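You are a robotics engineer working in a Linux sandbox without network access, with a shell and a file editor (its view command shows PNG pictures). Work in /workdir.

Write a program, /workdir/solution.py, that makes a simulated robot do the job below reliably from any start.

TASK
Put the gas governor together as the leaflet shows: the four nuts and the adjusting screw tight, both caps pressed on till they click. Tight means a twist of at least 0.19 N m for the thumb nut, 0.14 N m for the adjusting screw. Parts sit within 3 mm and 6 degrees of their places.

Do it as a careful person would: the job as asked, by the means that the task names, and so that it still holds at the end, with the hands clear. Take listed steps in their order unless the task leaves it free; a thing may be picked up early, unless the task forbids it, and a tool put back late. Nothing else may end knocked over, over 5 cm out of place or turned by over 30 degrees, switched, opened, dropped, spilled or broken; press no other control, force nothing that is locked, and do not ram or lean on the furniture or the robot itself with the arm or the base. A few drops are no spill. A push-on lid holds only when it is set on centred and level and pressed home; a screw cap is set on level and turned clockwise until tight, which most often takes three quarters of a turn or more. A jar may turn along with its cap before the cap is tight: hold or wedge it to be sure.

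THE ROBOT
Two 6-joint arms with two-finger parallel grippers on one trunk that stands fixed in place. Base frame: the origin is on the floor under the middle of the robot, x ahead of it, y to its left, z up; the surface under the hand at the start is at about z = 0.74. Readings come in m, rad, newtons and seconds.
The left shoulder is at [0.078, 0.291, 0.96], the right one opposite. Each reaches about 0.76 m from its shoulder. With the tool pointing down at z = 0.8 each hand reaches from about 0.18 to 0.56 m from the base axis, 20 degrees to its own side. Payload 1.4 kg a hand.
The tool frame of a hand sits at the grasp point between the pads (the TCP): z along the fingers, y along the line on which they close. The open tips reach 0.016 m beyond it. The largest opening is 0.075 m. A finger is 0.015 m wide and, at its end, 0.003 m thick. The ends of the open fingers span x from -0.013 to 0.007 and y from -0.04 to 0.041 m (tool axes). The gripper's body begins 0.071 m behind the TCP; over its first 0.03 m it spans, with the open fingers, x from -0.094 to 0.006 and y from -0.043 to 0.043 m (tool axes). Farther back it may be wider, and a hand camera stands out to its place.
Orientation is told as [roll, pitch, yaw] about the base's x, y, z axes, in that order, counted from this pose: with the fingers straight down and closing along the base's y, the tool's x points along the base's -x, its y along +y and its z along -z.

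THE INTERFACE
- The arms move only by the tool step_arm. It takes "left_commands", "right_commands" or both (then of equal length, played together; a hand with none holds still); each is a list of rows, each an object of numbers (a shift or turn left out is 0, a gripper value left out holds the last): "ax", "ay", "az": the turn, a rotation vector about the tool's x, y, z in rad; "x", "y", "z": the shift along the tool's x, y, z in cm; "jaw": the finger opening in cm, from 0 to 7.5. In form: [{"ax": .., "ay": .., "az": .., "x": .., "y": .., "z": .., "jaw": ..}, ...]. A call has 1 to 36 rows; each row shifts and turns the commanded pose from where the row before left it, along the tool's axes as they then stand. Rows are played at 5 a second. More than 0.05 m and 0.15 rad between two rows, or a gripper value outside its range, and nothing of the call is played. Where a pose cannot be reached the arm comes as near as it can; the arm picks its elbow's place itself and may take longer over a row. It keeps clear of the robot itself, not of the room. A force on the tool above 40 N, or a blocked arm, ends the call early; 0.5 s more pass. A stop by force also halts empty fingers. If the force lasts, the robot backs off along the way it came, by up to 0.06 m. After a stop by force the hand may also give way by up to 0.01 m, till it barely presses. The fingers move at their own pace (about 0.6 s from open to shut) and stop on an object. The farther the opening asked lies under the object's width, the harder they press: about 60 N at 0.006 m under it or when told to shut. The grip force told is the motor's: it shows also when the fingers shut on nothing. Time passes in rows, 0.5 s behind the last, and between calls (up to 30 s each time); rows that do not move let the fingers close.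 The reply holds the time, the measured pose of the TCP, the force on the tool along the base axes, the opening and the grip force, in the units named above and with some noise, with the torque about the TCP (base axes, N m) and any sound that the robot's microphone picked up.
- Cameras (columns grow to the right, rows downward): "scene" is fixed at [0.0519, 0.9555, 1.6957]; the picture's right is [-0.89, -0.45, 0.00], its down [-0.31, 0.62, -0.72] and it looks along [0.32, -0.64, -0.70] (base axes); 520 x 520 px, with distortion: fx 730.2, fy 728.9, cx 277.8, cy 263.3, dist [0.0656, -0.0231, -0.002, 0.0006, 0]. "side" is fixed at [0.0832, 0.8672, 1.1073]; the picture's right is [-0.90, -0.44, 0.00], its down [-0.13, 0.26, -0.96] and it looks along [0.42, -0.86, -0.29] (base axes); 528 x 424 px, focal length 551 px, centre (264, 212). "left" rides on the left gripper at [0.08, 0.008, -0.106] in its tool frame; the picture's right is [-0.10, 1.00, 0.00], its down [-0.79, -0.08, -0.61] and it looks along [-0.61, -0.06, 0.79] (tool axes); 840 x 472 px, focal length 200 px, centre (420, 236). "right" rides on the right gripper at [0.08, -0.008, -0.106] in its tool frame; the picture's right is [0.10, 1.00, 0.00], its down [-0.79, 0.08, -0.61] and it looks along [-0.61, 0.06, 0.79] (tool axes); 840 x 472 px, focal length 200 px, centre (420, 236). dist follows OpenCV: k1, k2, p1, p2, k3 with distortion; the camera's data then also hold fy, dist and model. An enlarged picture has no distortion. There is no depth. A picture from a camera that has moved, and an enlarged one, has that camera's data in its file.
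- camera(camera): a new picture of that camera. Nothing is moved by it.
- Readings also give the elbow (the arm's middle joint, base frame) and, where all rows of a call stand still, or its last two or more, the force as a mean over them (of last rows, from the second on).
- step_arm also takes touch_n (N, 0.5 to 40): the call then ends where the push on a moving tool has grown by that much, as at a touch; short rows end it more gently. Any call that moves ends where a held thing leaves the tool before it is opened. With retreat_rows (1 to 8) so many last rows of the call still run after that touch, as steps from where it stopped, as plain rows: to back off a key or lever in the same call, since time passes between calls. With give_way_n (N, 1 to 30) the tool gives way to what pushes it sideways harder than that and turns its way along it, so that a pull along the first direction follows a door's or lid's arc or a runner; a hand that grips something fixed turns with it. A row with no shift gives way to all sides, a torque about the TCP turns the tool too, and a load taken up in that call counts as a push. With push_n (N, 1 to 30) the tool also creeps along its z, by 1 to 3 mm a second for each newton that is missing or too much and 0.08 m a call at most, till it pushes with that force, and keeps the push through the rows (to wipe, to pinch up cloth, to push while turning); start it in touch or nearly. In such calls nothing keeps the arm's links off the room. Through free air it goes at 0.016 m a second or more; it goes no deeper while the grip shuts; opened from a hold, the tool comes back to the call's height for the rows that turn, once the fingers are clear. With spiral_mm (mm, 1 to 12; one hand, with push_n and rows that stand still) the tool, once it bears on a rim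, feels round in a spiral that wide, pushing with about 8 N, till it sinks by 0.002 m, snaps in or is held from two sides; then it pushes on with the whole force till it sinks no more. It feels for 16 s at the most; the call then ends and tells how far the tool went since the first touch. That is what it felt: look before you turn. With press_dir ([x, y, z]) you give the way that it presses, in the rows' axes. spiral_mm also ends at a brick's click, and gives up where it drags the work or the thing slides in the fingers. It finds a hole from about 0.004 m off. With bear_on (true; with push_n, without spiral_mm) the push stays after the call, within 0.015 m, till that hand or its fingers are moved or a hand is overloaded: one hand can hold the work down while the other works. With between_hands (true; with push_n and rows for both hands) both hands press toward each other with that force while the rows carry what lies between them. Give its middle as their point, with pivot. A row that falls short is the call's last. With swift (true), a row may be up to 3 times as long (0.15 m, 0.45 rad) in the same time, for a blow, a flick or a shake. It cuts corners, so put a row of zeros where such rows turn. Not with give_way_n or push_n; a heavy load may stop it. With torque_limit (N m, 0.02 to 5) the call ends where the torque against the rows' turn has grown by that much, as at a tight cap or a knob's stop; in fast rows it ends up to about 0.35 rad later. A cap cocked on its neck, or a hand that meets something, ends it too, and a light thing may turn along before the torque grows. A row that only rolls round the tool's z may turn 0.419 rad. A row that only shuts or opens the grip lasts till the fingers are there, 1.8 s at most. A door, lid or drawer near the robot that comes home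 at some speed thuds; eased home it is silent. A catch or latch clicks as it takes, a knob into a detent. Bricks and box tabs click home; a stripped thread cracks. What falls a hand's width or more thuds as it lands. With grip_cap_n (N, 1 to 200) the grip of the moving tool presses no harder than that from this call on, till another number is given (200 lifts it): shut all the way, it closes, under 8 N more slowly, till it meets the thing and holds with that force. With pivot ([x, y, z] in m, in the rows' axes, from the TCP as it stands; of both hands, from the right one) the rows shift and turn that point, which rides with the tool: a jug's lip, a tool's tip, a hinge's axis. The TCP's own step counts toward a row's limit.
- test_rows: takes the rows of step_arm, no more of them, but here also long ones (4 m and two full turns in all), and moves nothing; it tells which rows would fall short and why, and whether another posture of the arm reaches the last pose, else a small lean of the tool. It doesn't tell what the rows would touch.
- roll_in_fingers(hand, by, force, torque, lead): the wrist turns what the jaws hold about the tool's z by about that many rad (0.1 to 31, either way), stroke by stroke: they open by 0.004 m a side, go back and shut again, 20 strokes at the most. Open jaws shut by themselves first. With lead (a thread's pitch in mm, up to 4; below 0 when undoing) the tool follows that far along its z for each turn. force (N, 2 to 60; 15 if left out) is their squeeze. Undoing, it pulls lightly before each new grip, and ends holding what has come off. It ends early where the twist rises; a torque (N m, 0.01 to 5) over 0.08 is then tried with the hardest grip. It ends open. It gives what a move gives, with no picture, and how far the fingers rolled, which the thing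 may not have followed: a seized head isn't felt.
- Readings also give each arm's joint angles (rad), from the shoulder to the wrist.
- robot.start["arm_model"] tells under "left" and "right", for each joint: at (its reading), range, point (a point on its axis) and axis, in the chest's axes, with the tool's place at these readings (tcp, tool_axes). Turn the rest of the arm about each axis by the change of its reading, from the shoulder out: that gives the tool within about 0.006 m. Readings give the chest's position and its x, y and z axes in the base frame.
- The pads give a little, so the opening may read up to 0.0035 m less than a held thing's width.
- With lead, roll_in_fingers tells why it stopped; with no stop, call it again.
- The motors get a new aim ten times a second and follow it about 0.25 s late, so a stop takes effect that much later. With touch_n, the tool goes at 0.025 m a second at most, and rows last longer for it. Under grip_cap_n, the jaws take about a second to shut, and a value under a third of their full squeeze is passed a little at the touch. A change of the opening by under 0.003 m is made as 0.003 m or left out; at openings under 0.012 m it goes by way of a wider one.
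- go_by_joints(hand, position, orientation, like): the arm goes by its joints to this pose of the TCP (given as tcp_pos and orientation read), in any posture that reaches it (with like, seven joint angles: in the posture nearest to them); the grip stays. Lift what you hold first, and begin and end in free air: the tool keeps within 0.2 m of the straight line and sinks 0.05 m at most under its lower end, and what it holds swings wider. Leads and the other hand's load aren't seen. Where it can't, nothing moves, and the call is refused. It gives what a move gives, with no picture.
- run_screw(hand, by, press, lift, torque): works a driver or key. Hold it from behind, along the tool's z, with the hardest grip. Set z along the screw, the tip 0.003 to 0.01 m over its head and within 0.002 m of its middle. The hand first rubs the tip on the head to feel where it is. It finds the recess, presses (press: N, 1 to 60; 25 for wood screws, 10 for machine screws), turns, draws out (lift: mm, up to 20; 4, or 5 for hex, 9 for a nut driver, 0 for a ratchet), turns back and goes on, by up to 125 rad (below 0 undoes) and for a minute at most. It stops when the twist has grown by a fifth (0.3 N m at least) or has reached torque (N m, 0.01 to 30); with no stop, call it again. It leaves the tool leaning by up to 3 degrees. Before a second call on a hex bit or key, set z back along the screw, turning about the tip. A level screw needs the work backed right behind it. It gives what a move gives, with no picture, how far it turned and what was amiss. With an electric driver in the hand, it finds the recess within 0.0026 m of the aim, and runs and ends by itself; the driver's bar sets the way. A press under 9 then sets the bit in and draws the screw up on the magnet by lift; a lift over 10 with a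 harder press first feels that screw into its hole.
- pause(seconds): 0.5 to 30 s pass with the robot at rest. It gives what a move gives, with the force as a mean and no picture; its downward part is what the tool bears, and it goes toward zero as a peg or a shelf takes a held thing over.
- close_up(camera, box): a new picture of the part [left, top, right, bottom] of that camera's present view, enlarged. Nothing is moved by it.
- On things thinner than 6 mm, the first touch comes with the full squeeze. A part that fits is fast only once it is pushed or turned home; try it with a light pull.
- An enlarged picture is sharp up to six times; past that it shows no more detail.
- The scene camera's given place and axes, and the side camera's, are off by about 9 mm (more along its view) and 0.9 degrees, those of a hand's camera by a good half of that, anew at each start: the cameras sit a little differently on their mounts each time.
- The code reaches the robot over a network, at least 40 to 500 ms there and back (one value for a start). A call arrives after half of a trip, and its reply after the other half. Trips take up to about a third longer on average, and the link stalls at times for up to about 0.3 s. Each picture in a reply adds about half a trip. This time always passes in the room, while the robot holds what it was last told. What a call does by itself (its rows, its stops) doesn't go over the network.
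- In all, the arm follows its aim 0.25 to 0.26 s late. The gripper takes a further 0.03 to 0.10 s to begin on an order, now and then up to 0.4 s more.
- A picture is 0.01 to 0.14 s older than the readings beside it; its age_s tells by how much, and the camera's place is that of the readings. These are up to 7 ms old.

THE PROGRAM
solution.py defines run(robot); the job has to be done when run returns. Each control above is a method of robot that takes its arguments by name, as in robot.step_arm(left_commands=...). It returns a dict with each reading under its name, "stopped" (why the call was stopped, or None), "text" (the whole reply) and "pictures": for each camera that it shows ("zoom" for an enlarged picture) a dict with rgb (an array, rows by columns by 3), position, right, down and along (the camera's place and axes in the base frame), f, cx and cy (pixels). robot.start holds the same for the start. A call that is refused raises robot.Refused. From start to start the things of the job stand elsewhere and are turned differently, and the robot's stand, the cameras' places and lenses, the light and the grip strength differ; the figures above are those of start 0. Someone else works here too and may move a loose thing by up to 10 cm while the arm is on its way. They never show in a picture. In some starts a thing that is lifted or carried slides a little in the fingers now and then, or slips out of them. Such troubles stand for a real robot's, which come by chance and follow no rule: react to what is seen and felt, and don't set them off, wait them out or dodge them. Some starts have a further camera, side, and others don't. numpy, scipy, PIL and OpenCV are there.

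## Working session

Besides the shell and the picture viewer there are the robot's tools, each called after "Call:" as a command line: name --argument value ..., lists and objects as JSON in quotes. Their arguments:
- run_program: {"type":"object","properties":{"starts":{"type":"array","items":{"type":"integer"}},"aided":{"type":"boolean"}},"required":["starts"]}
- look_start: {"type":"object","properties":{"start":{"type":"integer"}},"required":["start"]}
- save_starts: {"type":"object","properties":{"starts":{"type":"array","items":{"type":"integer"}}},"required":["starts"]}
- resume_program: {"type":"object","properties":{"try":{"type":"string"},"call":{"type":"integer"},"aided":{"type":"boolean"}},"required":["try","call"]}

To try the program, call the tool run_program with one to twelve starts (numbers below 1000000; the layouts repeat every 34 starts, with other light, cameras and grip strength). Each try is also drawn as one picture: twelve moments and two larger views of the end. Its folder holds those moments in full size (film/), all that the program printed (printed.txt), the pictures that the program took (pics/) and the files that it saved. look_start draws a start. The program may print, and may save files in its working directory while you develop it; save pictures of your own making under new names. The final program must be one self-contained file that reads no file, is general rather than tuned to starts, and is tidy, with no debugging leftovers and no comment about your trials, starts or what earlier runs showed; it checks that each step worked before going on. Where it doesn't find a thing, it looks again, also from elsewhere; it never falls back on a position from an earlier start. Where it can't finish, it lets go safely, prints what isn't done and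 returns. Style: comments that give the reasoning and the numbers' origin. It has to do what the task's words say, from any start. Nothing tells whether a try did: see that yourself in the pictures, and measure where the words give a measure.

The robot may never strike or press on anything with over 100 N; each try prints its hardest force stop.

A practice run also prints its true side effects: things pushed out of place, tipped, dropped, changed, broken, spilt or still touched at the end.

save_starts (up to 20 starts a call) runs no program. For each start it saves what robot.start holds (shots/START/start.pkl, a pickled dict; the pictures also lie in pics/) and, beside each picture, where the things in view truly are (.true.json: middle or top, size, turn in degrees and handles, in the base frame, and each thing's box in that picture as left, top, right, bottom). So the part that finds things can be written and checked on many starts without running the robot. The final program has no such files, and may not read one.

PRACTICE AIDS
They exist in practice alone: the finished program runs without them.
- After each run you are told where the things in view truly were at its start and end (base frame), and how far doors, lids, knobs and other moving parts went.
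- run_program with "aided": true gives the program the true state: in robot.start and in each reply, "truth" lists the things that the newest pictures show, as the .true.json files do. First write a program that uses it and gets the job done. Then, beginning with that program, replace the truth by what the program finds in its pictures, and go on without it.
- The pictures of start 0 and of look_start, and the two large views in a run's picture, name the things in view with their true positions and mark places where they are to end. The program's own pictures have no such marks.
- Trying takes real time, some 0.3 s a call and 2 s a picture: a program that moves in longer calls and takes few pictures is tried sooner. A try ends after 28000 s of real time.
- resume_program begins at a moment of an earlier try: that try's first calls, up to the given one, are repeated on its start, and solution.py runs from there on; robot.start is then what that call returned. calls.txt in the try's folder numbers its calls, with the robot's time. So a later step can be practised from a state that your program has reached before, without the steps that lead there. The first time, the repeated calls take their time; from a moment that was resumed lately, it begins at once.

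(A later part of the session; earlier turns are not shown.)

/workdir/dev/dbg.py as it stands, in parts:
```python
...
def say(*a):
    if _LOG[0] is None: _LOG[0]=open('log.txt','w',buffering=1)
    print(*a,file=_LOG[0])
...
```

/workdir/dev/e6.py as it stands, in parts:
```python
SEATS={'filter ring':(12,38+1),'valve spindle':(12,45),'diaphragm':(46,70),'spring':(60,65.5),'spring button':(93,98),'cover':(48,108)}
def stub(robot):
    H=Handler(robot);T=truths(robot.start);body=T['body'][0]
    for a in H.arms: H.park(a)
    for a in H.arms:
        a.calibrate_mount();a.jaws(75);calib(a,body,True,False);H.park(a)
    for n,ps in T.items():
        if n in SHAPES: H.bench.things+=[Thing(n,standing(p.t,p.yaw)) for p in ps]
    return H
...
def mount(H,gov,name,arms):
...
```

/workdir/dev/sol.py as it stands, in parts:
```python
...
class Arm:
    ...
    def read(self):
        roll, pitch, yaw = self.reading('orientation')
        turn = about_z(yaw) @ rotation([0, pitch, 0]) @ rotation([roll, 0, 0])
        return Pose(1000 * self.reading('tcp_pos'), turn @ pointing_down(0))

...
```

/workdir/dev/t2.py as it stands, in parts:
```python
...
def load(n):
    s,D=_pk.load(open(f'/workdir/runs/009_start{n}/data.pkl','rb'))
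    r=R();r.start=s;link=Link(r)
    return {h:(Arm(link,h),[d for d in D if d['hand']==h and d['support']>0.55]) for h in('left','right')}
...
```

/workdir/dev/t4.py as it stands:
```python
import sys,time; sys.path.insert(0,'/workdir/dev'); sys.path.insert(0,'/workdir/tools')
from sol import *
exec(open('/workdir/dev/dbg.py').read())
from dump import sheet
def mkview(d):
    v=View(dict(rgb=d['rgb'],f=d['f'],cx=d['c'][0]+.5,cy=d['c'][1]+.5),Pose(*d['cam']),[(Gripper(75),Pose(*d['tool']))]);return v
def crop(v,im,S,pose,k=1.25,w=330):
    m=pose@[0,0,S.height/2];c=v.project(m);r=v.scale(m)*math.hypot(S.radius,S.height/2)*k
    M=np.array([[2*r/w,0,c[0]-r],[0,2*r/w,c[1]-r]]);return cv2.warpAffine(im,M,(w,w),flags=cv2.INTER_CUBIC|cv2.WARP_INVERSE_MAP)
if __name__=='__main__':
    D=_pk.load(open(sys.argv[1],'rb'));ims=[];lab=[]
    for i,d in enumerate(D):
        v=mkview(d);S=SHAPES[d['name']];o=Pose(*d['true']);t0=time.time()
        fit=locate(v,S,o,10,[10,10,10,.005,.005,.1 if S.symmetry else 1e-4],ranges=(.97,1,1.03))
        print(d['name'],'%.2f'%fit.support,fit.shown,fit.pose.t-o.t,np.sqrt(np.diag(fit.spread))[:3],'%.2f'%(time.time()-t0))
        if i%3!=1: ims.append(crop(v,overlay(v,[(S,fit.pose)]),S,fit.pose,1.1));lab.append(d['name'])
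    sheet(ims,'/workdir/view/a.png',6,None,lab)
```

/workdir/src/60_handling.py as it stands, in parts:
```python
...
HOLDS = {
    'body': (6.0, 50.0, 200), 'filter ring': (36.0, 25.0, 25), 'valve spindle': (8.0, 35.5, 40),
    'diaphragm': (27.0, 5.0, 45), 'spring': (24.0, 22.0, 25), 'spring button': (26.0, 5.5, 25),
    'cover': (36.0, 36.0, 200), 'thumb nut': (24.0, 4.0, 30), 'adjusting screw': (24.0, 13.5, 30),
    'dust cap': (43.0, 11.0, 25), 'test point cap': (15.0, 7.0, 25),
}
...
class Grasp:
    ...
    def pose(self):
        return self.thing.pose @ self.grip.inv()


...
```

```bash
cd /workdir && cat src/50_bench.py src/60_handling.py; cat dev/dbg.py dev/e2.py dev/e6.py dev/build.py
```

```text
# ---------------------------------------------------------------- what stands on the bench

class Thing:
    def __init__(self, name, pose):
        self.name, self.shape, self.pose = name, SHAPES[name], pose

    @property
    def posts(self):
        posts = np.array(self.shape.posts, float)
        return np.insert(self.pose @ posts[:, [0, 1, 3]], 2, posts[:, 2], 1)


def clearance(points, things):
    """The least room that points have beside or above things; negative where they are in one."""
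    if not things:
        return 1000.0
    posts = np.vstack([thing.posts for thing in things])
    low, high = points.min(0), points.max(0)
    posts = posts[np.all(abs(posts[:, :2] - (low + high)[:2] / 2) < (high - low)[:2] / 2 + posts[:, 2:3] + 40, 1)]
    points = points[points[:, 2] < posts[:, 3].max(initial=0) + 40]
    beside = np.hypot(points[:, :1] - posts[:, 0], points[:, 1:2] - posts[:, 1]) - posts[:, 2]
    return np.maximum(beside, points[:, 2:] - posts[:, 3]).min(initial=40.0)


class Bench:
    """The loose things, and a map of the free mat: its edges, the leaflet and the bins bound it."""

    CELL, CORNER, CELLS = 4.0, np.array([0.0, -900.0]), (250, 450)

    def __init__(self):
        self.things = []
        self.inside = np.full(self.CELLS, 100.0)  # how far each cell lies within the mat

    def within_mat(self, points):
        cells = np.clip(((np.asarray(points)[..., :2] - self.CORNER) / self.CELL).astype(int),
                        0, np.array(self.CELLS) - 1)
        return self.inside[cells[..., 0], cells[..., 1]]

    def others(self, *things):
        return [thing for thing in self.things if thing not in things]

    def ceiling(self, but=None):
        return TABLE + 16 + max([0] + [thing.shape.height for thing in self.others(but)])


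# ---------------------------------------------------------------- picking up and setting down

class Lost(Trouble):
    """A thing is not where it was thought to be."""


# For each part: its width where it is gripped, the height of the fingertips over its foot, and the
# squeeze (N). The tips stay just above any shoulder, and high enough to clear the governor.
HOLDS = {
    'body': (6.0, 50.0, 200), 'filter ring': (36.0, 25.0, 25), 'valve spindle': (8.0, 35.5, 40),
    'diaphragm': (27.0, 5.0, 45), 'spring': (24.0, 22.0, 25), 'spring button': (26.0, 5.5, 25),
    'cover': (36.0, 36.0, 200), 'thumb nut': (24.0, 4.0, 30), 'adjusting screw': (24.0, 13.5, 30),
    'dust cap': (43.0, 11.0, 25), 'test point cap': (15.0, 7.0, 25),
}
TILTS = np.radians([0, 12, 22, 30, 37, 43, 48])  # beyond the last one the camera meets the bench


class Grasp:
    def __init__(self, arm, thing, at, heading, tilt, gap):
        width, tip, self.squeeze = HOLDS[thing.name]
        self.arm, self.thing, self.tilt, self.opening = arm, thing, tilt, width + 2 * gap
        self.rise = thing.shape.height - tip + 14
        # The part's axis crosses the pads 5 mm behind their tips, whose lower corner is at `tip`.
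        axes = pointing_down(heading, tilt)
        spot = thing.pose @ [*at, tip + 5 * math.cos(tilt) + 6 * math.sin(tilt)]
        self.grip = Pose(spot - axes @ [0, 0, Gripper.TIP - 5], axes).inv() @ thing.pose
        self.score = None

    @property
    def pose(self):
        return self.thing.pose @ self.grip.inv()


class Handler:
    def __init__(self, robot):
        self.link = Link(robot)
        self.arms = [Arm(self.link, 'left'), Arm(self.link, 'right')]
        self.bench = Bench()
        self.reserved = []  # stand-ins for places that have to stay free
        self.active = None

    # moving about

    def move(self, arm, pose, **options):
        if arm.line(pose, **options)['stopped']:
            raise Trouble(f'the {arm.name} arm met something on its way')

    def above(self, arm, pose, ceiling=None):
        """The pose lifted until the fingers and their load clear everything on the bench."""
        lowest = (pose @ [0, 0, Gripper.TIP])[2] - 5
        if arm.held:
            load = pose @ arm.grip
            lowest = min(lowest, load.t[2] - arm.held.shape.radius * math.sin(load.lean))
        return arm.drawn_in(pose.raised(max(0.0, (ceiling or self.bench.ceiling(arm.held)) - lowest)))

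    def travel(self, arm, goal, opening=None):
        """Goes up, across and down, after getting the other arm out of the way."""
        if self.active not in (None, arm):
            self.park(self.active)
        self.active = arm
        for pose in self.above(arm, arm.pose), self.above(arm, goal), goal:
            step = arm.pose.inv() @ pose
            if np.linalg.norm(step.t) > 4 or np.linalg.norm(rotvec(step.R)) > 0.03:
                self.move(arm, pose, opening=opening)
                opening = None
        if opening is not None:
            arm.jaws(opening)

    def park(self, arm):
        self.active = None
        self.travel(arm, Pose([250, 430 * arm.side, 950], pointing_down(0.6 * arm.side)))
        self.active = None

    def room(self, arm, pose, opening, rise, things):
        """The least room that the hand has at a pose and on its way there from above (mm), and the
        least margin of the joints (rad)."""
        hover = pose.raised(rise)
        margin = min(arm.margin(pose), arm.margin(hover))
        if margin < 0.015:
            return -100.0, margin
        hull = Gripper(opening).hull()
        points, top = pose @ hull, self.above(arm, hover)
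        path = np.vstack([points, hover.moved((top.t - hover.t) / 2) @ hull, hover @ hull])
        camera = points[hull[:, 0] > 40]
        # The robot's own beam ends at x = 170. Whatever bounds the mat ahead is taken to lean back
        # like the leaflet, by at least 0.4 mm for each mm of height.
        ahead = points[points[:, 0] > max(pose.t[0] - 30, 380)]
        bounds = self.bench.within_mat(ahead) + 0.4 * (ahead[:, 2] - TABLE)
        return min(clearance(path, things), camera[:, 2].min() - TABLE, points[:, 0].min() - 172,
                   bounds.min(initial=100)), margin

    def grasps(self, thing, arms, tilts, things):
        """All ways to take a thing that leave the hand 3 mm of room, the best first."""
        found = []
        for arm in arms:
            if thing.name == 'body':
                # It hangs level from a stud only if the jaws close along the line to its middle.
                ways = [(stud, thing.pose.yaw + math.atan2(stud[1], stud[0]) + side * math.pi / 2 + slack)
                        for stud in STUDS for side in (1, -1) for slack in (0, -0.2, 0.2)]
            else:
                ways = [((0, 0), arm.bearing(thing.pose.t) + turn) for turn in np.radians(np.arange(-105, 106, 15))]
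            for at, heading in ways:
                roll = abs(wrap(heading - arm.bearing(thing.pose.t)))
                for tilt in tilts if arm.distance(thing.pose.t) < 740 else ():
                    grasp = Grasp(arm, thing, at, heading, tilt, 6.0)
                    room, margin = self.room(arm, grasp.pose, grasp.opening, grasp.rise, things)
                    if room > 3:
                        grasp.score = min(room, 14) + 50 * min(margin, 0.12) - 12 * tilt - 1.5 * roll
                        found.append(grasp)
        return sorted(found, key=lambda grasp: -grasp.score)

    # seeing

    def observe(self, arm, thing, reach=20.0):
        """Measures a standing thing afresh. Its height is left free, as the arm is a few mm off in that too."""
        shape = thing.shape
        view = arm.look(thing.pose @ [0, 0, shape.height / 2], math.hypot(shape.radius, shape.height / 2) + reach / 2)
        others = [(other.shape, other.pose) for other in self.bench.others(thing, arm.held)]
        if arm.held and arm.held is not thing:
            others.append((arm.held.shape, arm.pose @ arm.grip))
        fit = locate(view, shape, standing(thing.pose.t, thing.pose.yaw, thing.pose.t[2]), reach,
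                     [5, 5, 2, 0.006, 0.006, 0.1 if shape.symmetry else 1e-4], others,
                     yaws=(-0.05, 0, 0.05) if shape.symmetry else (0,), ranges=(0.975, 1, 1.025))
        log('observe', thing.name, fit, fit.pose.t - thing.pose.t, view, [(shape, fit.pose, others)])
        if fit.support < 0.45:
            raise Lost(f'the {thing.name} is not where it was')
        moved = np.linalg.norm(fit.pose.t - thing.pose.t)
        thing.pose = Pose(fit.pose.t, about_z(fit.pose.yaw))
        return moved

    def inspect(self, arm):
        """Measures how the held thing lies in the fingers."""
        thing, shape = arm.held, arm.held.shape
        self.link.rest()
        if abs(arm.opening - HOLDS[thing.name][0]) > 4:
            arm.held = None
            raise Lost(f'the {thing.name} is not in the fingers')
        expected = arm.pose @ arm.grip
        view = arm.look(expected @ [0, 0, shape.height / 2], math.hypot(shape.radius, shape.height / 2) + 3)
        fit = locate(view, shape, expected, 7, [2, 2, 1.5, 0.03, 0.03, 0.1 if shape.symmetry else 1e-4],
                     yaws=(-0.05, 0, 0.05) if shape.symmetry else (0,), ranges=(0.98, 1, 1.02))
        seen = arm.pose.inv() @ fit.pose
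        log('inspect', thing.name, fit, np.r_[seen.t - arm.grip.t, np.degrees(rotvec(seen.R @ arm.grip.R.T))], view,
            [(shape, fit.pose)])
        if fit.support < 0.4:
            raise Trouble(f'the {thing.name} has shifted in the fingers')
        arm.grip = seen

    # taking and leaving

    def pick(self, grasp):
        arm, thing = grasp.arm, grasp.thing
        self.travel(arm, grasp.pose.raised(grasp.rise), grasp.opening)
        if self.observe(arm, thing) > 12:
            raise Lost(f'the {thing.name} has moved')
        arm.settle(grasp.pose.raised(grasp.rise - 8), 0.8)
        self.observe(arm, thing, 6)
        if arm.settle(grasp.pose, 0.8, stride=4, touch_n=10)['stopped']:
            self.move(arm, arm.pose.raised(grasp.rise))
            raise Lost(f'the fingers met something at the {thing.name}')
        arm.jaws(0, grip_cap_n=grasp.squeeze)
        rd(arm, 'shut')
        arm.held, arm.grip = thing, arm.pose.inv() @ thing.pose
        self.move(arm, arm.pose.raised(12), stride=4)
        self.inspect(arm)

    def release(self, arm, gap=4.0):
        """Opens a little and draws the fingers straight up, clear of the thing."""
        thing, (width, tip, _) = arm.held, HOLDS[arm.held.name]
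        thing.pose, arm.held = arm.pose @ arm.grip, None
        arm.jaws(max(width + 2 * gap, 15))
        self.move(arm, arm.drawn_in(arm.pose.raised(thing.shape.height - tip + 14)), stride=8)

    def lower(self, arm, pose, force):
        """Sinks slowly toward a pose until something bears `force`. Returns how far above it the tool ends."""
        arm.line(pose, stride=1.5, touch_n=force)
        rd(arm, 'lower')
        return arm.pose.t[2] - pose.t[2]

    def set_down(self, arm, place):
        thing = arm.held
        self.travel(arm, (place @ arm.grip.inv()).raised(12))
        self.inspect(arm)
        arm.settle((place @ arm.grip.inv()).raised(7), 1.5)
        self.lower(arm, (place @ arm.grip.inv()).raised(-8), 9 if thing.name == 'body' else 4)
        self.release(arm)
        thing.pose = standing(thing.pose.t, thing.pose.yaw)
        self.observe(arm, thing)

    def free_place(self, arm, grip, thing, takers):
        """Where `arm`, with this grip, can set a thing down so that one of `takers` gets it from above."""
        things = self.bench.others(thing) + self.reserved
        posts = np.vstack([other.posts for other in things])
        spots = np.mgrid[260:560:15, -560:560:15].reshape(2, -1).T.astype(float)
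        free = (np.linalg.norm(spots[:, None] - posts[:, :2], axis=2) - posts[:, 2]).min(1) - thing.shape.radius
        free = np.minimum(free, self.bench.within_mat(spots) - thing.shape.radius)
        reach = np.min([abs(np.linalg.norm(spots - taker.base, axis=1) - 360) for taker in takers], 0)
        way = np.linalg.norm(spots - thing.pose.t[:2], axis=1)
        cost = np.maximum(45 - free, 0) * 4 + np.maximum(reach - 70, 0) * 3 + 0.2 * way
        width, tip, _ = HOLDS[thing.name]
        for spot in spots[np.argsort(cost + 1e6 * (free < 18))][:150]:
            for turn in (0, 0.4, -0.4, 0.8, -0.8, 1.3, -1.3):
                place = standing(spot, arm.bearing(spot) + turn - heading_of(grip.inv()))
                if self.room(arm, place @ grip.inv(), width + 8, thing.shape.height - tip + 14, things)[0] > 7:
                    return place
        raise Trouble(f'there is no room to set the {thing.name} down')

    def shift(self, thing, takers):
        """Brings a thing to a free place where one of `takers` can take it from straight above."""
        grasps = self.grasps(thing, self.arms, TILTS, self.bench.others(thing))
        if not grasps:
            raise Trouble(f'the {thing.name} is out of reach')
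        self.pick(grasps[0])
        arm = grasps[0].arm
        self.set_down(arm, self.free_place(arm, arm.grip, thing, takers))

    def fetch(self, thing, takers):
        """Returns the one of `takers` that then holds the thing from straight above."""
        for _ in range(3):
            grasps = self.grasps(thing, takers, TILTS[:1], self.bench.others(thing))
            if grasps:
                self.pick(grasps[0])
                return grasps[0].arm
            self.shift(thing, takers)
        raise Trouble(f'the {thing.name} could not be brought within reach')
import pickle as _pk, time as _time, os as _os
from PIL import Image as _Im
np.set_printoptions(precision=2,suppress=True,linewidth=170,floatmode='fixed')
NAMES={'governor body':'body','governor cover':'cover'}
def truths(reply):
    T={}
    for t in reply['truth']:
        T.setdefault(NAMES.get(t['name'],t['name']),[]).append(standing(np.array(t['centre'][:2])*1000,math.radians(t['yaw']),t['foot_top_z'][0]*1000))
    return T
def overlay(view,items):
    im=view.rgb.copy()
    for shape,pose,*others in items:
        pts,_=view.visible_edges(shape,pose,others[0] if others else ())
        for u,w in view.project(pose@pts):
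            if abs(u)<3000 and abs(w)<3000: cv2.circle(im,(int(round(u*8)),int(round(w*8))),9,(255,0,255),-1,cv2.LINE_AA,3)
    return im
_N=[0];_LOG=[None]
def say(*a):
    if _LOG[0] is None: _LOG[0]=open('log.txt','w',buffering=1)
    print(*a,file=_LOG[0])
def log(tag,name,fit,delta,view=None,items=()):
    _N[0]+=1
    say('#%d'%_N[0],tag,name,'%.2f/%d'%(fit.support,fit.shown),delta)
    if view is not None:
        _os.makedirs('dbg',exist_ok=True)
        _Im.fromarray(overlay(view,items)).save('dbg/%03d.jpg'%_N[0],quality=85)
def rd(a,tag=''):
    r=a.link.reply;t=r['text'];i=t.lower().find('sound')
    say('t%.0f'%r['time_s'],a.name[0],tag,'p',a.pose.t,'F',a.reading('wrist_force'),'M',a.reading('moment'),'w%.1f g%.0f'%(a.opening,a.reading('grasp_force')),(r['stopped'] or '')[:90],t[i:i+100] if i>=0 else '')
def calib(arm,body,fixed,log=True):
    S=[];B=SHAPES['body']
    for k,(r,b,z,tw) in enumerate([(210,0,1040,0),(290,.35,1000,.8),(290,-.3,990,-.8),(230,-.7,1000,.8),(300,-.7,1010,-.8),(280,-.4,980,0)]):
        place=np.array([*(arm.base+r*np.array([math.cos(b*arm.side),math.sin(b*arm.side)])),z])
        p=arm.drawn_in(arm.aimed(place,body@[0,0,30],tw))
        if arm.margin(p)<0: print('unreachable',k,arm.angles(p));continue
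        arm.line(p)
        v=arm.look(body@[0,0,30],130 if not S else 95)
        if not S: fit=locate(v,B,body,70,[40,40,40,.1,.1,.1],ranges=np.arange(.86,1.15,.03),yaws=np.arange(-.2,.21,.05),keep=4)
        else: fit=locate(v,B,body,25,[40,40,40,.1,.1,.1],ranges=np.arange(.94,1.07,.02),yaws=(-.04,0,.04),keep=2)
        fit=refine(v,B,fit.pose,[40,40,40,.1,.1,.1],reach=3)
        if log: print(arm.name,k,'%.2f'%fit.support,fit.shown,fit.pose.t-body.t,np.degrees(rotvec(fit.pose.R@body.R.T)),p.t)
        if fit.support>.5:
            S.append((arm.read,v.camera.inv()@fit.pose));body,worst=arm.calibrate(S,body,fixed)
    if log: print(worst,np.degrees(arm.error[:6]),arm.error[6:12]*100,arm.error[12:15],np.degrees(arm.error[15:]))
    return body
def park(a): a.line(Pose([270,a.side*380,930],pointing_down(0)))
def setup(robot,log=False):
    link=Link(robot);A=[Arm(link,'left'),Arm(link,'right')]
    T=truths(robot.start);body=T['body'][0]
    for a in A: park(a)
    for a in A:
        a.calibrate_mount();a.jaws(75);calib(a,body,True,log);park(a)
    return link,A,T
SEATS={'filter ring':(12,38+1),'valve spindle':(12,45),'diaphragm':(46,70),'spring':(60,65.5),'spring button':(93,98),'cover':(48,108)}
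def stub(robot):
    H=Handler(robot);T=truths(robot.start);body=T['body'][0]
    for a in H.arms: H.park(a)
    for a in H.arms:
        a.calibrate_mount();a.jaws(75);calib(a,body,True,False);H.park(a)
    for n,ps in T.items():
        if n in SHAPES: H.bench.things+=[Thing(n,standing(p.t,p.yaw)) for p in ps]
    return H
def tr(H,name):
    r=H.link.robot.camera(camera='scene');r2=H.link.robot.camera(camera=H.active.name)
    seen={str(t):t for t in r['truth']+r2['truth']}
    for t in seen.values():
        if name in t['name']: say('   truth',t['name'],t['centre'],t['yaw'],t['tilt'],t['foot_top_z'])
def hover_over(H,arm,gov,at,z,heading):
    th=arm.held
    def tool(z):
        yaw=heading-heading_of(arm.grip.inv())
        if th.shape.symmetry: yaw=yaw+wrap(gov.pose.yaw-yaw,th.shape.symmetry)
        return Pose(gov.pose@[*at,z],about_z(yaw))@arm.grip.inv()
    say('margin',arm.margin(tool(z+8)))
    H.travel(arm,tool(z+8));H.inspect(arm)
    for i in range(3):
        try: m=H.observe(arm,gov,6)
        except Lost: say('not seen');m=0
        arm.settle(tool(z+4))
        if m<.6: break
    return tool
def mount(H,gov,name,arms):
    th=[t for t in H.bench.things if t.name==name][0];seat,entry=SEATS[name]
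    arm=H.fetch(th,arms)
    tool=hover_over(H,arm,gov,(0,0),entry,arm.bearing(gov.pose.t))
    short=H.lower(arm,tool(seat+(3 if name=='filter ring' else -2)),5);say(name,'ends at',(gov.pose.inv()@arm.pose@arm.grip).t)
    H.release(arm,3)
    H.bench.things.remove(th)
    v=arm.look(th.pose@[0,0,th.shape.height/2],th.shape.radius+25);others=[(gov.shape,gov.pose)]
    f=locate(v,th.shape,Pose(gov.pose@[0,0,seat],about_z(th.pose.yaw)),5,[2,2,2,.03,.03,.02 if th.shape.symmetry else 1e-4],others,ranges=(.98,1,1.02))
    log('seated',name,f,(gov.pose.inv()@f.pose).t,v,[(th.shape,f.pose,others)])
    gov.shape=gov.shape.plus(th.shape,(0,0,seat));tr(H,name)
def run(robot):
    H=stub(robot);gov=[t for t in H.bench.things if t.name=='body'][0];L,R=H.arms
    try:
        for name in SEATS: mount(H,gov,name,[L])
    finally:
        for a in H.arms: a.link=None
        _pk.dump((H.arms[0].__dict__,H.arms[1].__dict__,[(t.name,t.pose.t,t.pose.R) for t in H.bench.things]),open('state.pkl','wb')) if 0 else 0
"""python3 dev/build.py [exp.py]: joins src/*.py (and an experiment) into solution.py"""
import glob,sys
txt=''.join(open(f).read() for f in sorted(glob.glob('/workdir/src/[0-9]*.py')))
open('/workdir/dev/sol.py','w').write(txt)
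for f in sys.argv[1:]: txt+='\n'+open(f).read()
open('/workdir/solution.py','w').write(txt)
```

```bash
cd /workdir && cut -c1-190 $(ls -d runs/*/ | tail -1)log.txt | tail -60; ls runs; cat tools/mont.py; cat dev/t6.py; ls view
```

```text
#1 observe filter ring 0.73/223 [-0.77 -2.07  0.07]
#2 observe filter ring 0.69/223 [ 0.39 -0.04  0.37]
t96 l shut p [526.22 102.11 781.57] F [0.40 0.20 0.40] M [0.03 0.02 0.04] w34.8 g20  
#3 inspect filter ring 0.59/201 [ 0.12  0.76 -1.18 -0.41 -0.03 -0.00]
margin 0.615921036801848
#4 inspect filter ring 0.64/201 [-0.18  0.01  0.18 -0.03 -0.21  0.00]
#5 observe body 0.72/409 [-0.62  0.36 -0.06]
#6 observe body 0.70/397 [0.11 0.11 0.33]
t117 l lower p [392.39 178.49 794.88] F [-0.10  0.10 -0.20] M [-0.01  0.01 -0.03] w34.8 g21  
filter ring ends at [ 0.14 -0.16 14.47]
#7 seated filter ring 0.71/183 [-0.17 -0.11 11.52]
   truth filter ring [0.393, 0.179, 0.768] 168.0 0 [0.752, 0.785]
#8 observe valve spindle 0.73/174 [-0.93  0.47 -0.32]
#9 observe valve spindle 0.72/174 [ 0.02  0.04 -0.23]
t137 l shut p [353.39 290.15 791.30] F [ 0.10  0.90 -0.10] M [-0.02  0.01  0.03] w6.7 g47  
#10 inspect valve spindle 0.74/135 [-0.22  0.32 -0.45  0.50 -0.25 -0.00]
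margin 0.5594745898513961
#11 inspect valve spindle 0.75/136 [-0.23  0.15  0.74 -0.25  0.47  0.00]
#12 observe body 0.63/530 [-0.02  0.29 -0.18]
t156 l lower p [391.31 178.54 804.78] F [-1.90  0.50 -0.40] M [-0.02  0.02 -0.01] w6.7 g47  
valve spindle ends at [-0.69 -0.40 12.54]
#13 seated valve spindle 0.66/101 [-2.25  1.34 14.55]
   truth valve spindle [0.392, 0.18, 0.774] 107.0 0 [0.752, 0.796]
#14 observe diaphragm 0.56/321 [-1.48  0.21  0.08]
#15 observe diaphragm 0.55/320 [0.10 0.16 0.43]
t180 l shut p [516.75 475.41 762.50] F [-3.70 -1.10 -0.20] M [-0.01 -0.05  0.01] w19.4 g25  
002_start0
003_start0
004_start0
005_start0
006_start0
007_start0
008_start1
008_start13
008_start19
008_start7
009_start1
009_start13
009_start19
009_start7
010_start1
011_start2
012_start2
013_start17
013_start2
013_start7
014_start1
import sys
from PIL import Image, ImageDraw
def mont(files,out,cols=3,w=None,label=True):
    ims=[Image.open(f).convert('RGB') for f in files]
    if w: ims=[i.resize((w,int(i.height*w/i.width)),Image.LANCZOS) for i in ims]
    W=max(i.width for i in ims);H=max(i.height for i in ims)
    rows=(len(ims)+cols-1)//cols
    M=Image.new('RGB',(W*cols,H*rows))
    for k,i in enumerate(ims):
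        if label: ImageDraw.Draw(i).text((3,3),'/'.join(files[k].split('/')[-3:]),fill=(255,255,0))
        M.paste(i,((k%cols)*W,(k//cols)*H))
    M.save(out)
if __name__=='__main__':
    mont(sys.argv[4:],sys.argv[1],int(sys.argv[2]),int(sys.argv[3]) or None)
from t4 import *
import pickle,glob
D=[d for f in glob.glob('/workdir/runs/013_*/data.pkl') for d in pickle.load(open(f,'rb'))]
M={
'filter ring':([17.8,1,33,14.0],lambda p:Shape(18,33).turned([(p[0],p[1]),(p[0],p[2])],bore=p[3])),
'valve spindle':([13.5,1.6,5.6,6.25,33.7,4,41.4,2.55,44],lambda p:Shape(13.5,44).turned([(p[0],p[1]),(p[0],p[2]),(p[3],p[2]),(p[3],p[4]),(p[5],p[4]),(p[5],p[6]),(p[7],p[8])])),
'spring':([11.7,1,37,8.5],lambda p:Shape(12,38).turned([(p[0],p[1]),(p[0],p[2])],bore=p[3])),
'spring button':([13,5,13,11.5,15],lambda p:Shape(13,15).turned([(8,0),(8,p[1]),(p[0],p[1]),(p[0],p[2]),(p[3],p[4])],no_edge=(0,1))),
'thumb nut':([11.9,4,12.5,11.3,13,3.9,3,12.1],lambda p:Shape(12,13).turned([(8,0),(8,p[1]),(p[0],p[1]),(p[0],p[2]),(p[3],p[4])],bore=p[5],no_edge=(0,1,3)).ring(p[6],p[7])),
'adjusting screw':([13.7,1.5,10.5,11.8,23.8,10.4,25],lambda p:Shape(14,25).turned([(p[0],p[1]),(p[0],p[2]),(p[3],p[2]),(p[3],p[4]),(p[5],p[6])],no_edge=(2,))),
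'dust cap':([21.4,0.2,25.5,19.9,27],lambda p:Shape(21.5,27).turned([(p[0],p[1]),(p[0],p[2]),(p[3],p[4])])),
'test point cap':([7.5,0.2,16.2,6.05,18],lambda p:Shape(7.5,18).turned([(p[0],p[1]),(p[0],p[2]),(p[3],p[4])])),
'cover':([50,6,3.4,34.8,17.85,20.6,70.4,14.4],lambda p:Shape(67,71,math.pi/2).plate(p[0],p[1],hole=p[2],hollow=lambda r,z:r<15).turned([(p[3],p[1]),(p[4],p[5]),(p[4],p[6])],bore=p[7])),
'diaphragm':([49.5,2,3.6,13.4,14,7.9,18.2,6.5,19.5],lambda p:Shape(66,19.5,math.pi/2).plate(p[0],p[1],hole=p[2]).turned([(p[3],p[1]),(p[3],p[4]),(p[5],p[4]),(p[5],p[6]),(p[7],p[8])])),
}
import sol
ims=[];lab=[]
for name,(p0,mk) in M.items():
    if len(sys.argv)>1 and name not in sys.argv[1:]: continue
    p=np.array(p0,float);p0=p.copy();V=[]
    for d in D:
        if d['name']!=name: continue
        v=mkview(d);o=Pose(*d['true']);S=mk(p)
        f=locate(v,S,o,10,[2,2,1.5,.005,.005,.1 if S.symmetry else 1e-4],ranges=(.98,1,1.02))
        if f.support>.35 and np.linalg.norm(f.pose.t-o.t)<12: V.append([v,o,f.pose])
    for it in range(8):
        S=mk(p);n=len(p);H=np.zeros((n+4*len(V),)*2);g=np.zeros(len(H));sup=[]
        H[:n,:n]+=np.eye(n)/.7**2;g[:n]+=(p0-p)/.7**2
        Ss=[mk(p+1e-4*e) for e in np.eye(n)]
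        for k,(v,o,pose) in enumerate(V):
            eye=pose.inv()@v.camera.t;pts,dirs=S.outline(eye)
            keep=v.unhidden(pose@pts,[(S,pose)]+v.blockers);px,nr=v.edge_pixels(pose,pts,dirs);keep&=v.within(px)
            sc=v.scale(pose.t);w=max(.7,sc*[.5,.4,.3,.25,.2,.15,.15,.15][it])
            off,sure=v.crossings(px[keep],nr[keep],3*w);pull=sure*np.exp(-.5*(off/w)**2);b=pull.argmax(1);r=np.arange(len(b));miss,pull=off[r,b],pull[r,b];sup.append(pull.mean())
            J=[]
            for S2 in Ss:
                q=S2.outline(eye)[0]
                J.append((((v.project(pose@q)-px)*nr).sum(1)/1e-4)[keep] if len(q)==len(pts) else 0*miss)
            for e in np.eye(4)*1e-4: J.append((((v.project((Pose(pose.t+e[:3],about_z(e[3])@pose.R))@pts)-px)*nr).sum(1)/1e-4)[keep])
            J=np.array(J).T;idx=np.r_[:n,n+4*k:n+4*k+4];W=pull/(2*w)**2
            H[np.ix_(idx,idx)]+=J.T@(J*W[:,None]);g[idx]+=J.T@(W*miss)
            s=np.array([1.8,1.8,1.0,.02 if S.symmetry else 1e-5]);H[idx[n:],idx[n:]]+=1/s**2;g[idx[n:]]+=np.r_[o.t-pose.t,wrap(o.yaw-pose.yaw)]/s**2
        x=np.linalg.solve(H,g);p+=x[:n]
        for k,e in enumerate(x[n:].reshape(-1,4)): V[k][2]=Pose(V[k][2].t+e[:3],about_z(e[3])@V[k][2].R)
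    E=np.array([pose.t-o.t for v,o,pose in V]);A=np.array([np.dot(pose.t-o.t,unit(o.t-v.camera.t)) for v,o,pose in V])
    print(name,len(V),'p',p,'\n   sup',np.array(sup),'\n   along',A)
    for v,o,pose in V[:3:2]: ims.append(crop(v,overlay(v,[(mk(p),pose)]),S,pose,1.05,300));lab.append(name)
sheet(ims,'/workdir/view/a.png',5,None,lab)
a.png
b.png
```

View /workdir/start0/pics/000_scene.png

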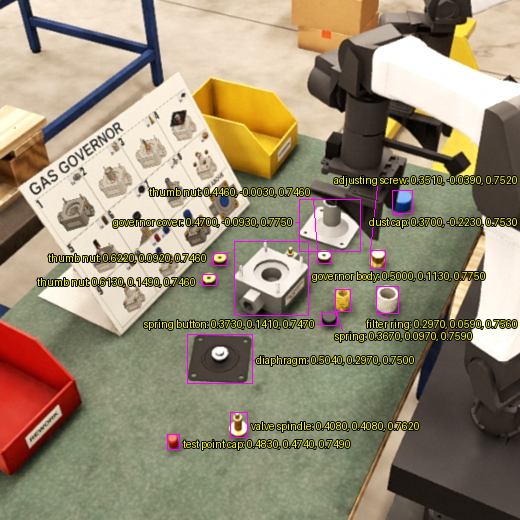

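```bash
cd /workdir && ls runs/014_start1 runs/014_start1/dbg runs/014_start1/film runs/014_start1/pics | head -120; tail -5 runs/014_start1/calls.txt | cut -c1-300; cat shots/1/pics/000_scene.true.json | python3 -c "
import json,sys
d=json.load(sys.stdin)
d=d if isinstance(d,list) else d.get('things',d)
for t in d: print({k:v for k,v in t.items() if k!='box'})" | cut -c1-260
```

```text
runs/014_start1:
calls.txt
dbg
film
film.png
log.txt
pics
printed.txt
solution.py

runs/014_start1/dbg:
001.jpg
002.jpg
003.jpg
004.jpg
005.jpg
006.jpg
007.jpg
008.jpg
009.jpg
010.jpg
011.jpg
012.jpg
013.jpg
014.jpg
015.jpg

runs/014_start1/film:
00_0s.png
01_13s.png
02_34s.png
03_49s.png
04_65s.png
05_79s.png
06_96s.png
07_110s.png
08_129s.png
09_144s.png
10_169s.png
11_183s.png

runs/014_start1/pics:
000_left.json
000_left.png
000_right.json
000_right.png
000_scene.json
000_scene.png
000_side.json
000_side.png
006_zoom.json
006_zoom.png
011_zoom.json
011_zoom.png
015_zoom.json
015_zoom.png
018_zoom.json
018_zoom.png
022_zoom.json
022_zoom.png
026_zoom.json
026_zoom.png
029_zoom.json
029_zoom.png
034_zoom.json
034_zoom.png
039_zoom.json
039_zoom.png
043_zoom.json
043_zoom.png
047_zoom.json
047_zoom.png
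051_zoom.json
051_zoom.png
055_zoom.json
055_zoom.png
058_zoom.json
058_zoom.png
065_zoom.json
065_zoom.png
072_zoom.json
072_zoom.png
079_zoom.json
079_zoom.png
085_zoom.json
085_zoom.png
086_zoom.json
086_zoom.png
092_zoom.json
092_zoom.png
099_zoom.json
099_zoom.png
100_scene.json
100_scene.png
101_left.json
101_left.png
106_zoom.json
106_zoom.png
110_zoom.json
110_zoom.png
119_zoom.json
119_zoom.png
125_zoom.json
125_zoom.png
126_zoom.json
126_zoom.png
135_zoom.json
135_zoom.png
136_scene.json
136_scene.png
137_left.json
137_left.png
142_zoom.json
142_zoom.png
149_zoom.json
149_zoom.png
129 177.8 s step_arm
130 178.8 s step_arm
131 180.2 s step_arm
132 181.8 s step_arm
133 183.1 s pause
{'name': 'governor body', 'centre': [0.393, 0.178, 0.775], 'size': [0.148, 0.1, 0.07], 'yaw': 1.0, 'tilt': 0, 'foot_top_z': [0.74, 0.81]}
{'name': 'filter ring', 'centre': [0.526, 0.104, 0.756], 'size': [0.036, 0.036, 0.033], 'yaw': 89.0, 'tilt': 0, 'foot_top_z': [0.74, 0.773]}
{'name': 'valve spindle', 'centre': [0.354, 0.289, 0.762], 'size': [0.027, 0.027, 0.044], 'yaw': 125.0, 'tilt': 0, 'foot_top_z': [0.74, 0.784]}
{'name': 'diaphragm', 'centre': [0.517, 0.475, 0.75], 'size': [0.099, 0.099, 0.02], 'yaw': 162.0, 'tilt': 0, 'foot_top_z': [0.74, 0.759]}
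{'name': 'spring', 'centre': [0.399, 0.414, 0.759], 'size': [0.024, 0.024, 0.038], 'yaw': -131.0, 'tilt': 0, 'foot_top_z': [0.74, 0.778]}
{'name': 'spring button', 'centre': [0.325, 0.46, 0.747], 'size': [0.026, 0.026, 0.015], 'yaw': 71.0, 'tilt': 0, 'foot_top_z': [0.74, 0.755]}
{'name': 'governor cover', 'centre': [0.559, -0.095, 0.775], 'size': [0.1, 0.1, 0.071], 'yaw': -9.0, 'tilt': 0, 'foot_top_z': [0.74, 0.811]}
{'name': 'thumb nut', 'centre': [0.523, 0.174, 0.746], 'size': [0.024, 0.024, 0.013], 'yaw': -158.0, 'tilt': 0, 'foot_top_z': [0.74, 0.753]}
{'name': 'thumb nut', 'centre': [0.431, 0.035, 0.746], 'size': [0.024, 0.024, 0.013], 'yaw': -108.0, 'tilt': 0, 'foot_top_z': [0.74, 0.753]}
{'name': 'thumb nut', 'centre': [0.635, 0.248, 0.746], 'size': [0.024, 0.024, 0.013], 'yaw': -136.0, 'tilt': 0, 'foot_top_z': [0.74, 0.753]}
{'name': 'thumb nut', 'centre': [0.495, 0.024, 0.746], 'size': [0.024, 0.024, 0.013], 'yaw': 76.0, 'tilt': 0, 'foot_top_z': [0.74, 0.753]}
{'name': 'adjusting screw', 'centre': [0.332, -0.098, 0.752], 'size': [0.028, 0.028, 0.025], 'yaw': 24.0, 'tilt': 0, 'foot_top_z': [0.74, 0.765]}
{'name': 'dust cap', 'centre': [0.657, 0.117, 0.753], 'size': [0.043, 0.043, 0.027], 'yaw': -80.0, 'tilt': 0, 'foot_top_z': [0.74, 0.767]}
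{'name': 'test point cap', 'centre': [0.488, 0.344, 0.749], 'size': [0.015, 0.015, 0.018], 'yaw': 53.0, 'tilt': 0, 'foot_top_z': [0.74, 0.758]}
```

```bash
cd /workdir && python3 tools/mont.py view/a.png 2 640 runs/014_start1/dbg/015.jpg runs/014_start1/film/11_183s.png runs/014_start1/dbg/013.jpg runs/014_start1/pics/149_zoom.png
```

```text
(no output)
```

View /workdir/view/a.png

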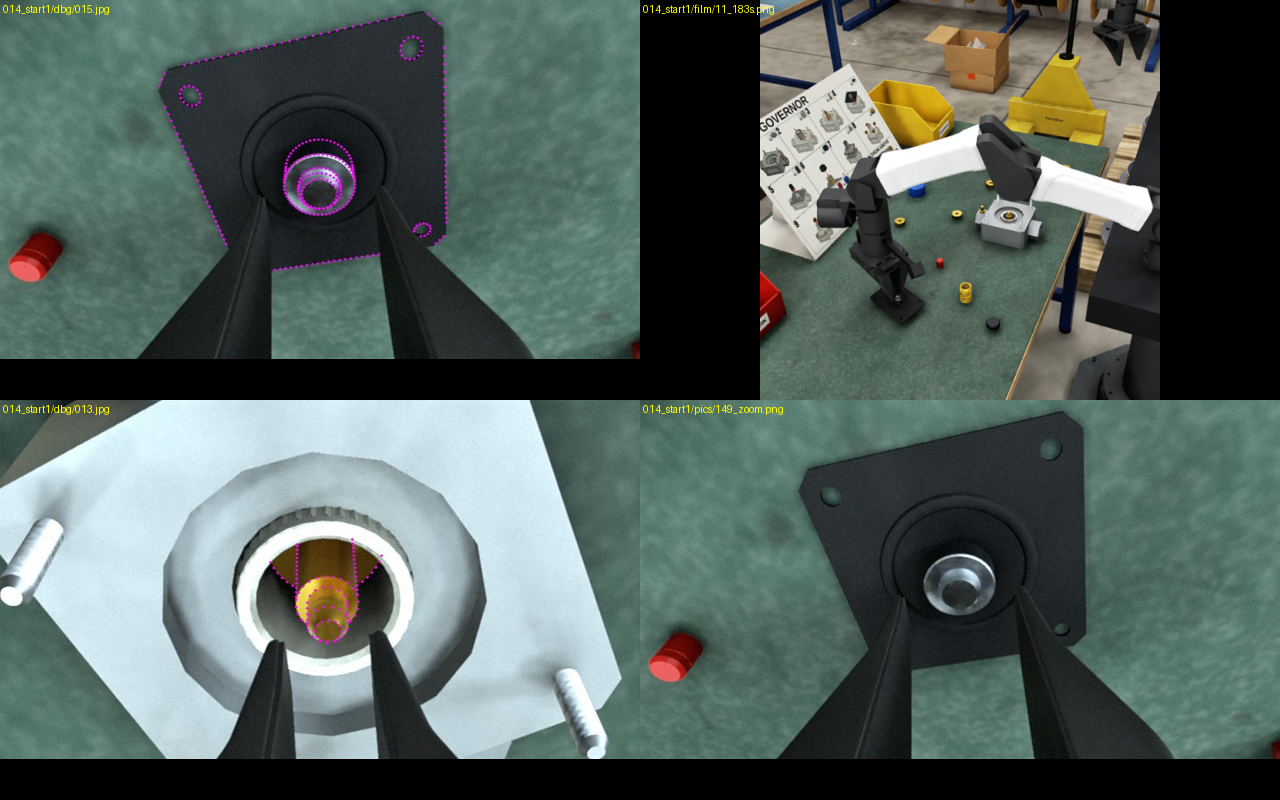

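```bash
cd /workdir && python3 - <<'E'
import re
s=open('src/60_handling.py').read()
s=s.replace("'diaphragm': (27.0, 5.0, 45)","'diaphragm': (27.0, 5.0, 14)")
s=s.replace("if abs(arm.opening - HOLDS[thing.name][0]) > 4:","if not -3 < HOLDS[thing.name][0] - arm.opening < max(3.5, 0.35 * HOLDS[thing.name][0]):")
open('src/60_handling.py','w').write(s)
s=open('dev/e6.py').read()
i=s.index('def run(robot)')
s=s[:i]+'''
def dump(H,tag):
    st=dict(arms=[(a.mount.t.tolist(),a.mount.R.tolist(),a.error.tolist()) for a in H.arms],things=[(t.name,t.pose.t.tolist(),t.pose.R.tolist()) for t in H.bench.things],lens=[a.lens for a in H.arms],active=H.active and H.active.name)
    open('state_%s.txt'%tag,'w').write(repr(st));say('dump',tag,H.link.reply['time_s'])
def run(robot):
    H=stub(robot);gov=[t for t in H.bench.things if t.name=='body'][0];L,R=H.arms
    for name in SEATS:
        mount(H,gov,name,[L]);dump(H,name.replace(' ','_'))
'''
open('dev/e6.py','w').write(s)
E
python3 dev/build.py dev/dbg.py dev/e2.py dev/e6.py
```

```text
(no output)
```

Call:
run_program --starts '[1]' --aided true

```text
start 1: the program crashed; ended at 201 s after 153 calls; force stops 0; side effects: gv diaphragm is still touched; picture: runs/015_start1/film.png
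truly, at the start (base frame, m): governor body middle [0.393, 0.178, 0.775], turned 1.0 degrees; filter ring middle [0.526, 0.104, 0.756], turned 89.0 degrees; valve spindle middle [0.354, 0.289, 0.762], turned 125.0 degrees; diaphragm middle [0.517, 0.475, 0.75], turned 162.0 degrees; spring middle [0.399, 0.414, 0.759], turned -131.0 degrees; spring button middle [0.325, 0.46, 0.747], turned 71.0 degrees; governor cover middle [0.559, -0.095, 0.775], turned -9.0 degrees; thumb nut middle [0.523, 0.174, 0.746], turned -158.0 degrees; thumb nut middle [0.431, 0.035, 0.746], turned -108.0 degrees; thumb nut middle [0.635, 0.248, 0.746], turned -136.0 degrees; thumb nut middle [0.495, 0.024, 0.746], turned 76.0 degrees; adjusting screw middle [0.332, -0.098, 0.752], turned 24.0 degrees; dust cap middle [0.657, 0.117, 0.753], turned -80.0 degrees; test point cap middle [0.488, 0.344, 0.749], turned 53.0 degrees
truly, at the end (base frame, m): governor body middle [0.393, 0.178, 0.775], turned 1.0 degrees; filter ring middle [0.392, 0.178, 0.768], turned 168.0 degrees; valve spindle middle [0.392, 0.178, 0.774], turned 107.0 degrees; diaphragm middle [0.517, 0.475, 0.758], turned 162.0 degrees; spring middle [0.399, 0.414, 0.759], turned -131.0 degrees; spring button middle [0.325, 0.46, 0.747], turned 71.0 degrees; governor cover middle [0.559, -0.095, 0.775], turned -9.0 degrees; thumb nut middle [0.523, 0.174, 0.746], turned -158.0 degrees; thumb nut middle [0.431, 0.035, 0.746], turned -108.0 degrees; thumb nut middle [0.635, 0.248, 0.746], turned -136.0 degrees; thumb nut middle [0.495, 0.024, 0.746], turned 76.0 degrees; adjusting screw middle [0.332, -0.098, 0.752], turned 24.0 degrees; dust cap middle [0.657, 0.117, 0.753], turned -80.0 degrees; test point cap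 middle [0.488, 0.344, 0.749], turned 53.0 degrees; swirl disc rest middle [0.495, 0.82, 0.745], turned -90.0 degrees; swirl disc middle [0.495, 0.82, 0.791], turned -90.0 degrees
Traceback (most recent call last):
  File "solution.py", line 1071, in run
    mount(H,gov,name,[L]);dump(H,name.replace(' ','_'))
    ~~~~~^^^^^^^^^^^^^^^^
  File "solution.py", line 1055, in mount
    arm=H.fetch(th,arms)
  File "solution.py", line 965, in fetch
    self.pick(grasps[0])
    ~~~~~~~~~^^^^^^^^^^^
  File "solution.py", line 908, in pick
    self.inspect(arm)
    ~~~~~~~~~~~~^^^^^
  File "solution.py", line 889, in inspect
    raise Trouble(f'the {thing.name} has shifted in the fingers')
<run_path>.Trouble: the diaphragm has shifted in the fingers
```

```bash
cd /workdir && cut -c1-190 $(ls -d runs/*/ | tail -1)log.txt | tail -n +23
```

```text
t173 l lower p [391.58 176.77 802.58] F [-1.20  0.40  2.10] M [-0.01  0.00 -0.01] w6.7 g48  
valve spindle ends at [-0.56 -0.31 10.79]
#15 seated valve spindle 0.68/101 [-1.96  0.85 14.24]
   truth valve spindle [0.392, 0.178, 0.774] 107.0 0 [0.752, 0.796]
dump valve_spindle 176.4
#16 observe diaphragm 0.58/324 [-1.20  1.71  0.74]
#17 observe diaphragm 0.56/316 [-0.23 -0.57  0.15]
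t197 l shut p [516.62 476.27 761.15] F [1.90 1.10 0.20] M [-0.02  0.02 -0.02] w24.2 g10  
#18 inspect diaphragm 0.12/294 [ 3.89  3.54  8.07 -1.20  1.39 -3.12]
```

```bash
cd /workdir && python3 tools/mont.py view/a.png 2 640 runs/015_start1/dbg/018.jpg $(ls runs/015_start1/pics/*zoom.png | tail -1); cut -c1-190 runs/015_start1/log.txt | head -22
```

```text
#1 observe filter ring 0.69/223 [ 0.40 -0.32  0.56]
#2 observe filter ring 0.68/223 [-0.49 -1.66  0.06]
t98 l shut p [526.76 102.03 782.93] F [-0.40  0.30  0.10] M [ 0.02 -0.01  0.00] w34.8 g21  
#3 inspect filter ring 0.62/201 [-0.25  1.01 -0.59 -0.16  0.01  0.00]
margin 0.6169535334700077
#4 inspect filter ring 0.64/202 [-0.11  0.01  0.01 -0.03 -0.20 -0.00]
#5 observe body 0.69/413 [-0.81 -0.78  0.24]
#6 observe body 0.71/406 [ 0.33  0.65 -0.03]
#7 observe body 0.69/404 [-0.11  0.06  0.45]
t129 l lower p [392.97 177.90 799.85] F [0.20 0.00 0.40] M [0.02 0.03 0.02] w34.8 g21  
filter ring ends at [ 0.87 -0.20 17.46]
#8 seated filter ring 0.69/186 [ 0.41 -0.77 11.24]
   truth filter ring [0.394, 0.178, 0.768] 167.0 0 [0.752, 0.785]
dump filter_ring 133.0
#9 observe valve spindle 0.74/175 [-0.62  0.09 -0.13]
#10 observe valve spindle 0.71/174 [ 0.03 -0.36 -0.11]
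t150 l shut p [353.60 289.24 790.67] F [0.50 0.30 1.10] M [-0.02  0.00  0.02] w6.7 g48  
#11 inspect valve spindle 0.76/135 [-0.13  0.42  0.04  0.18 -0.09 -0.00]
margin 0.5628925436388563
#12 inspect valve spindle 0.76/134 [-0.27  0.07  0.73 -0.22  0.34  0.00]
#13 observe body 0.62/527 [-0.17 -0.94 -0.45]
#14 observe body 0.63/532 [ 0.25  0.02 -0.09]
```

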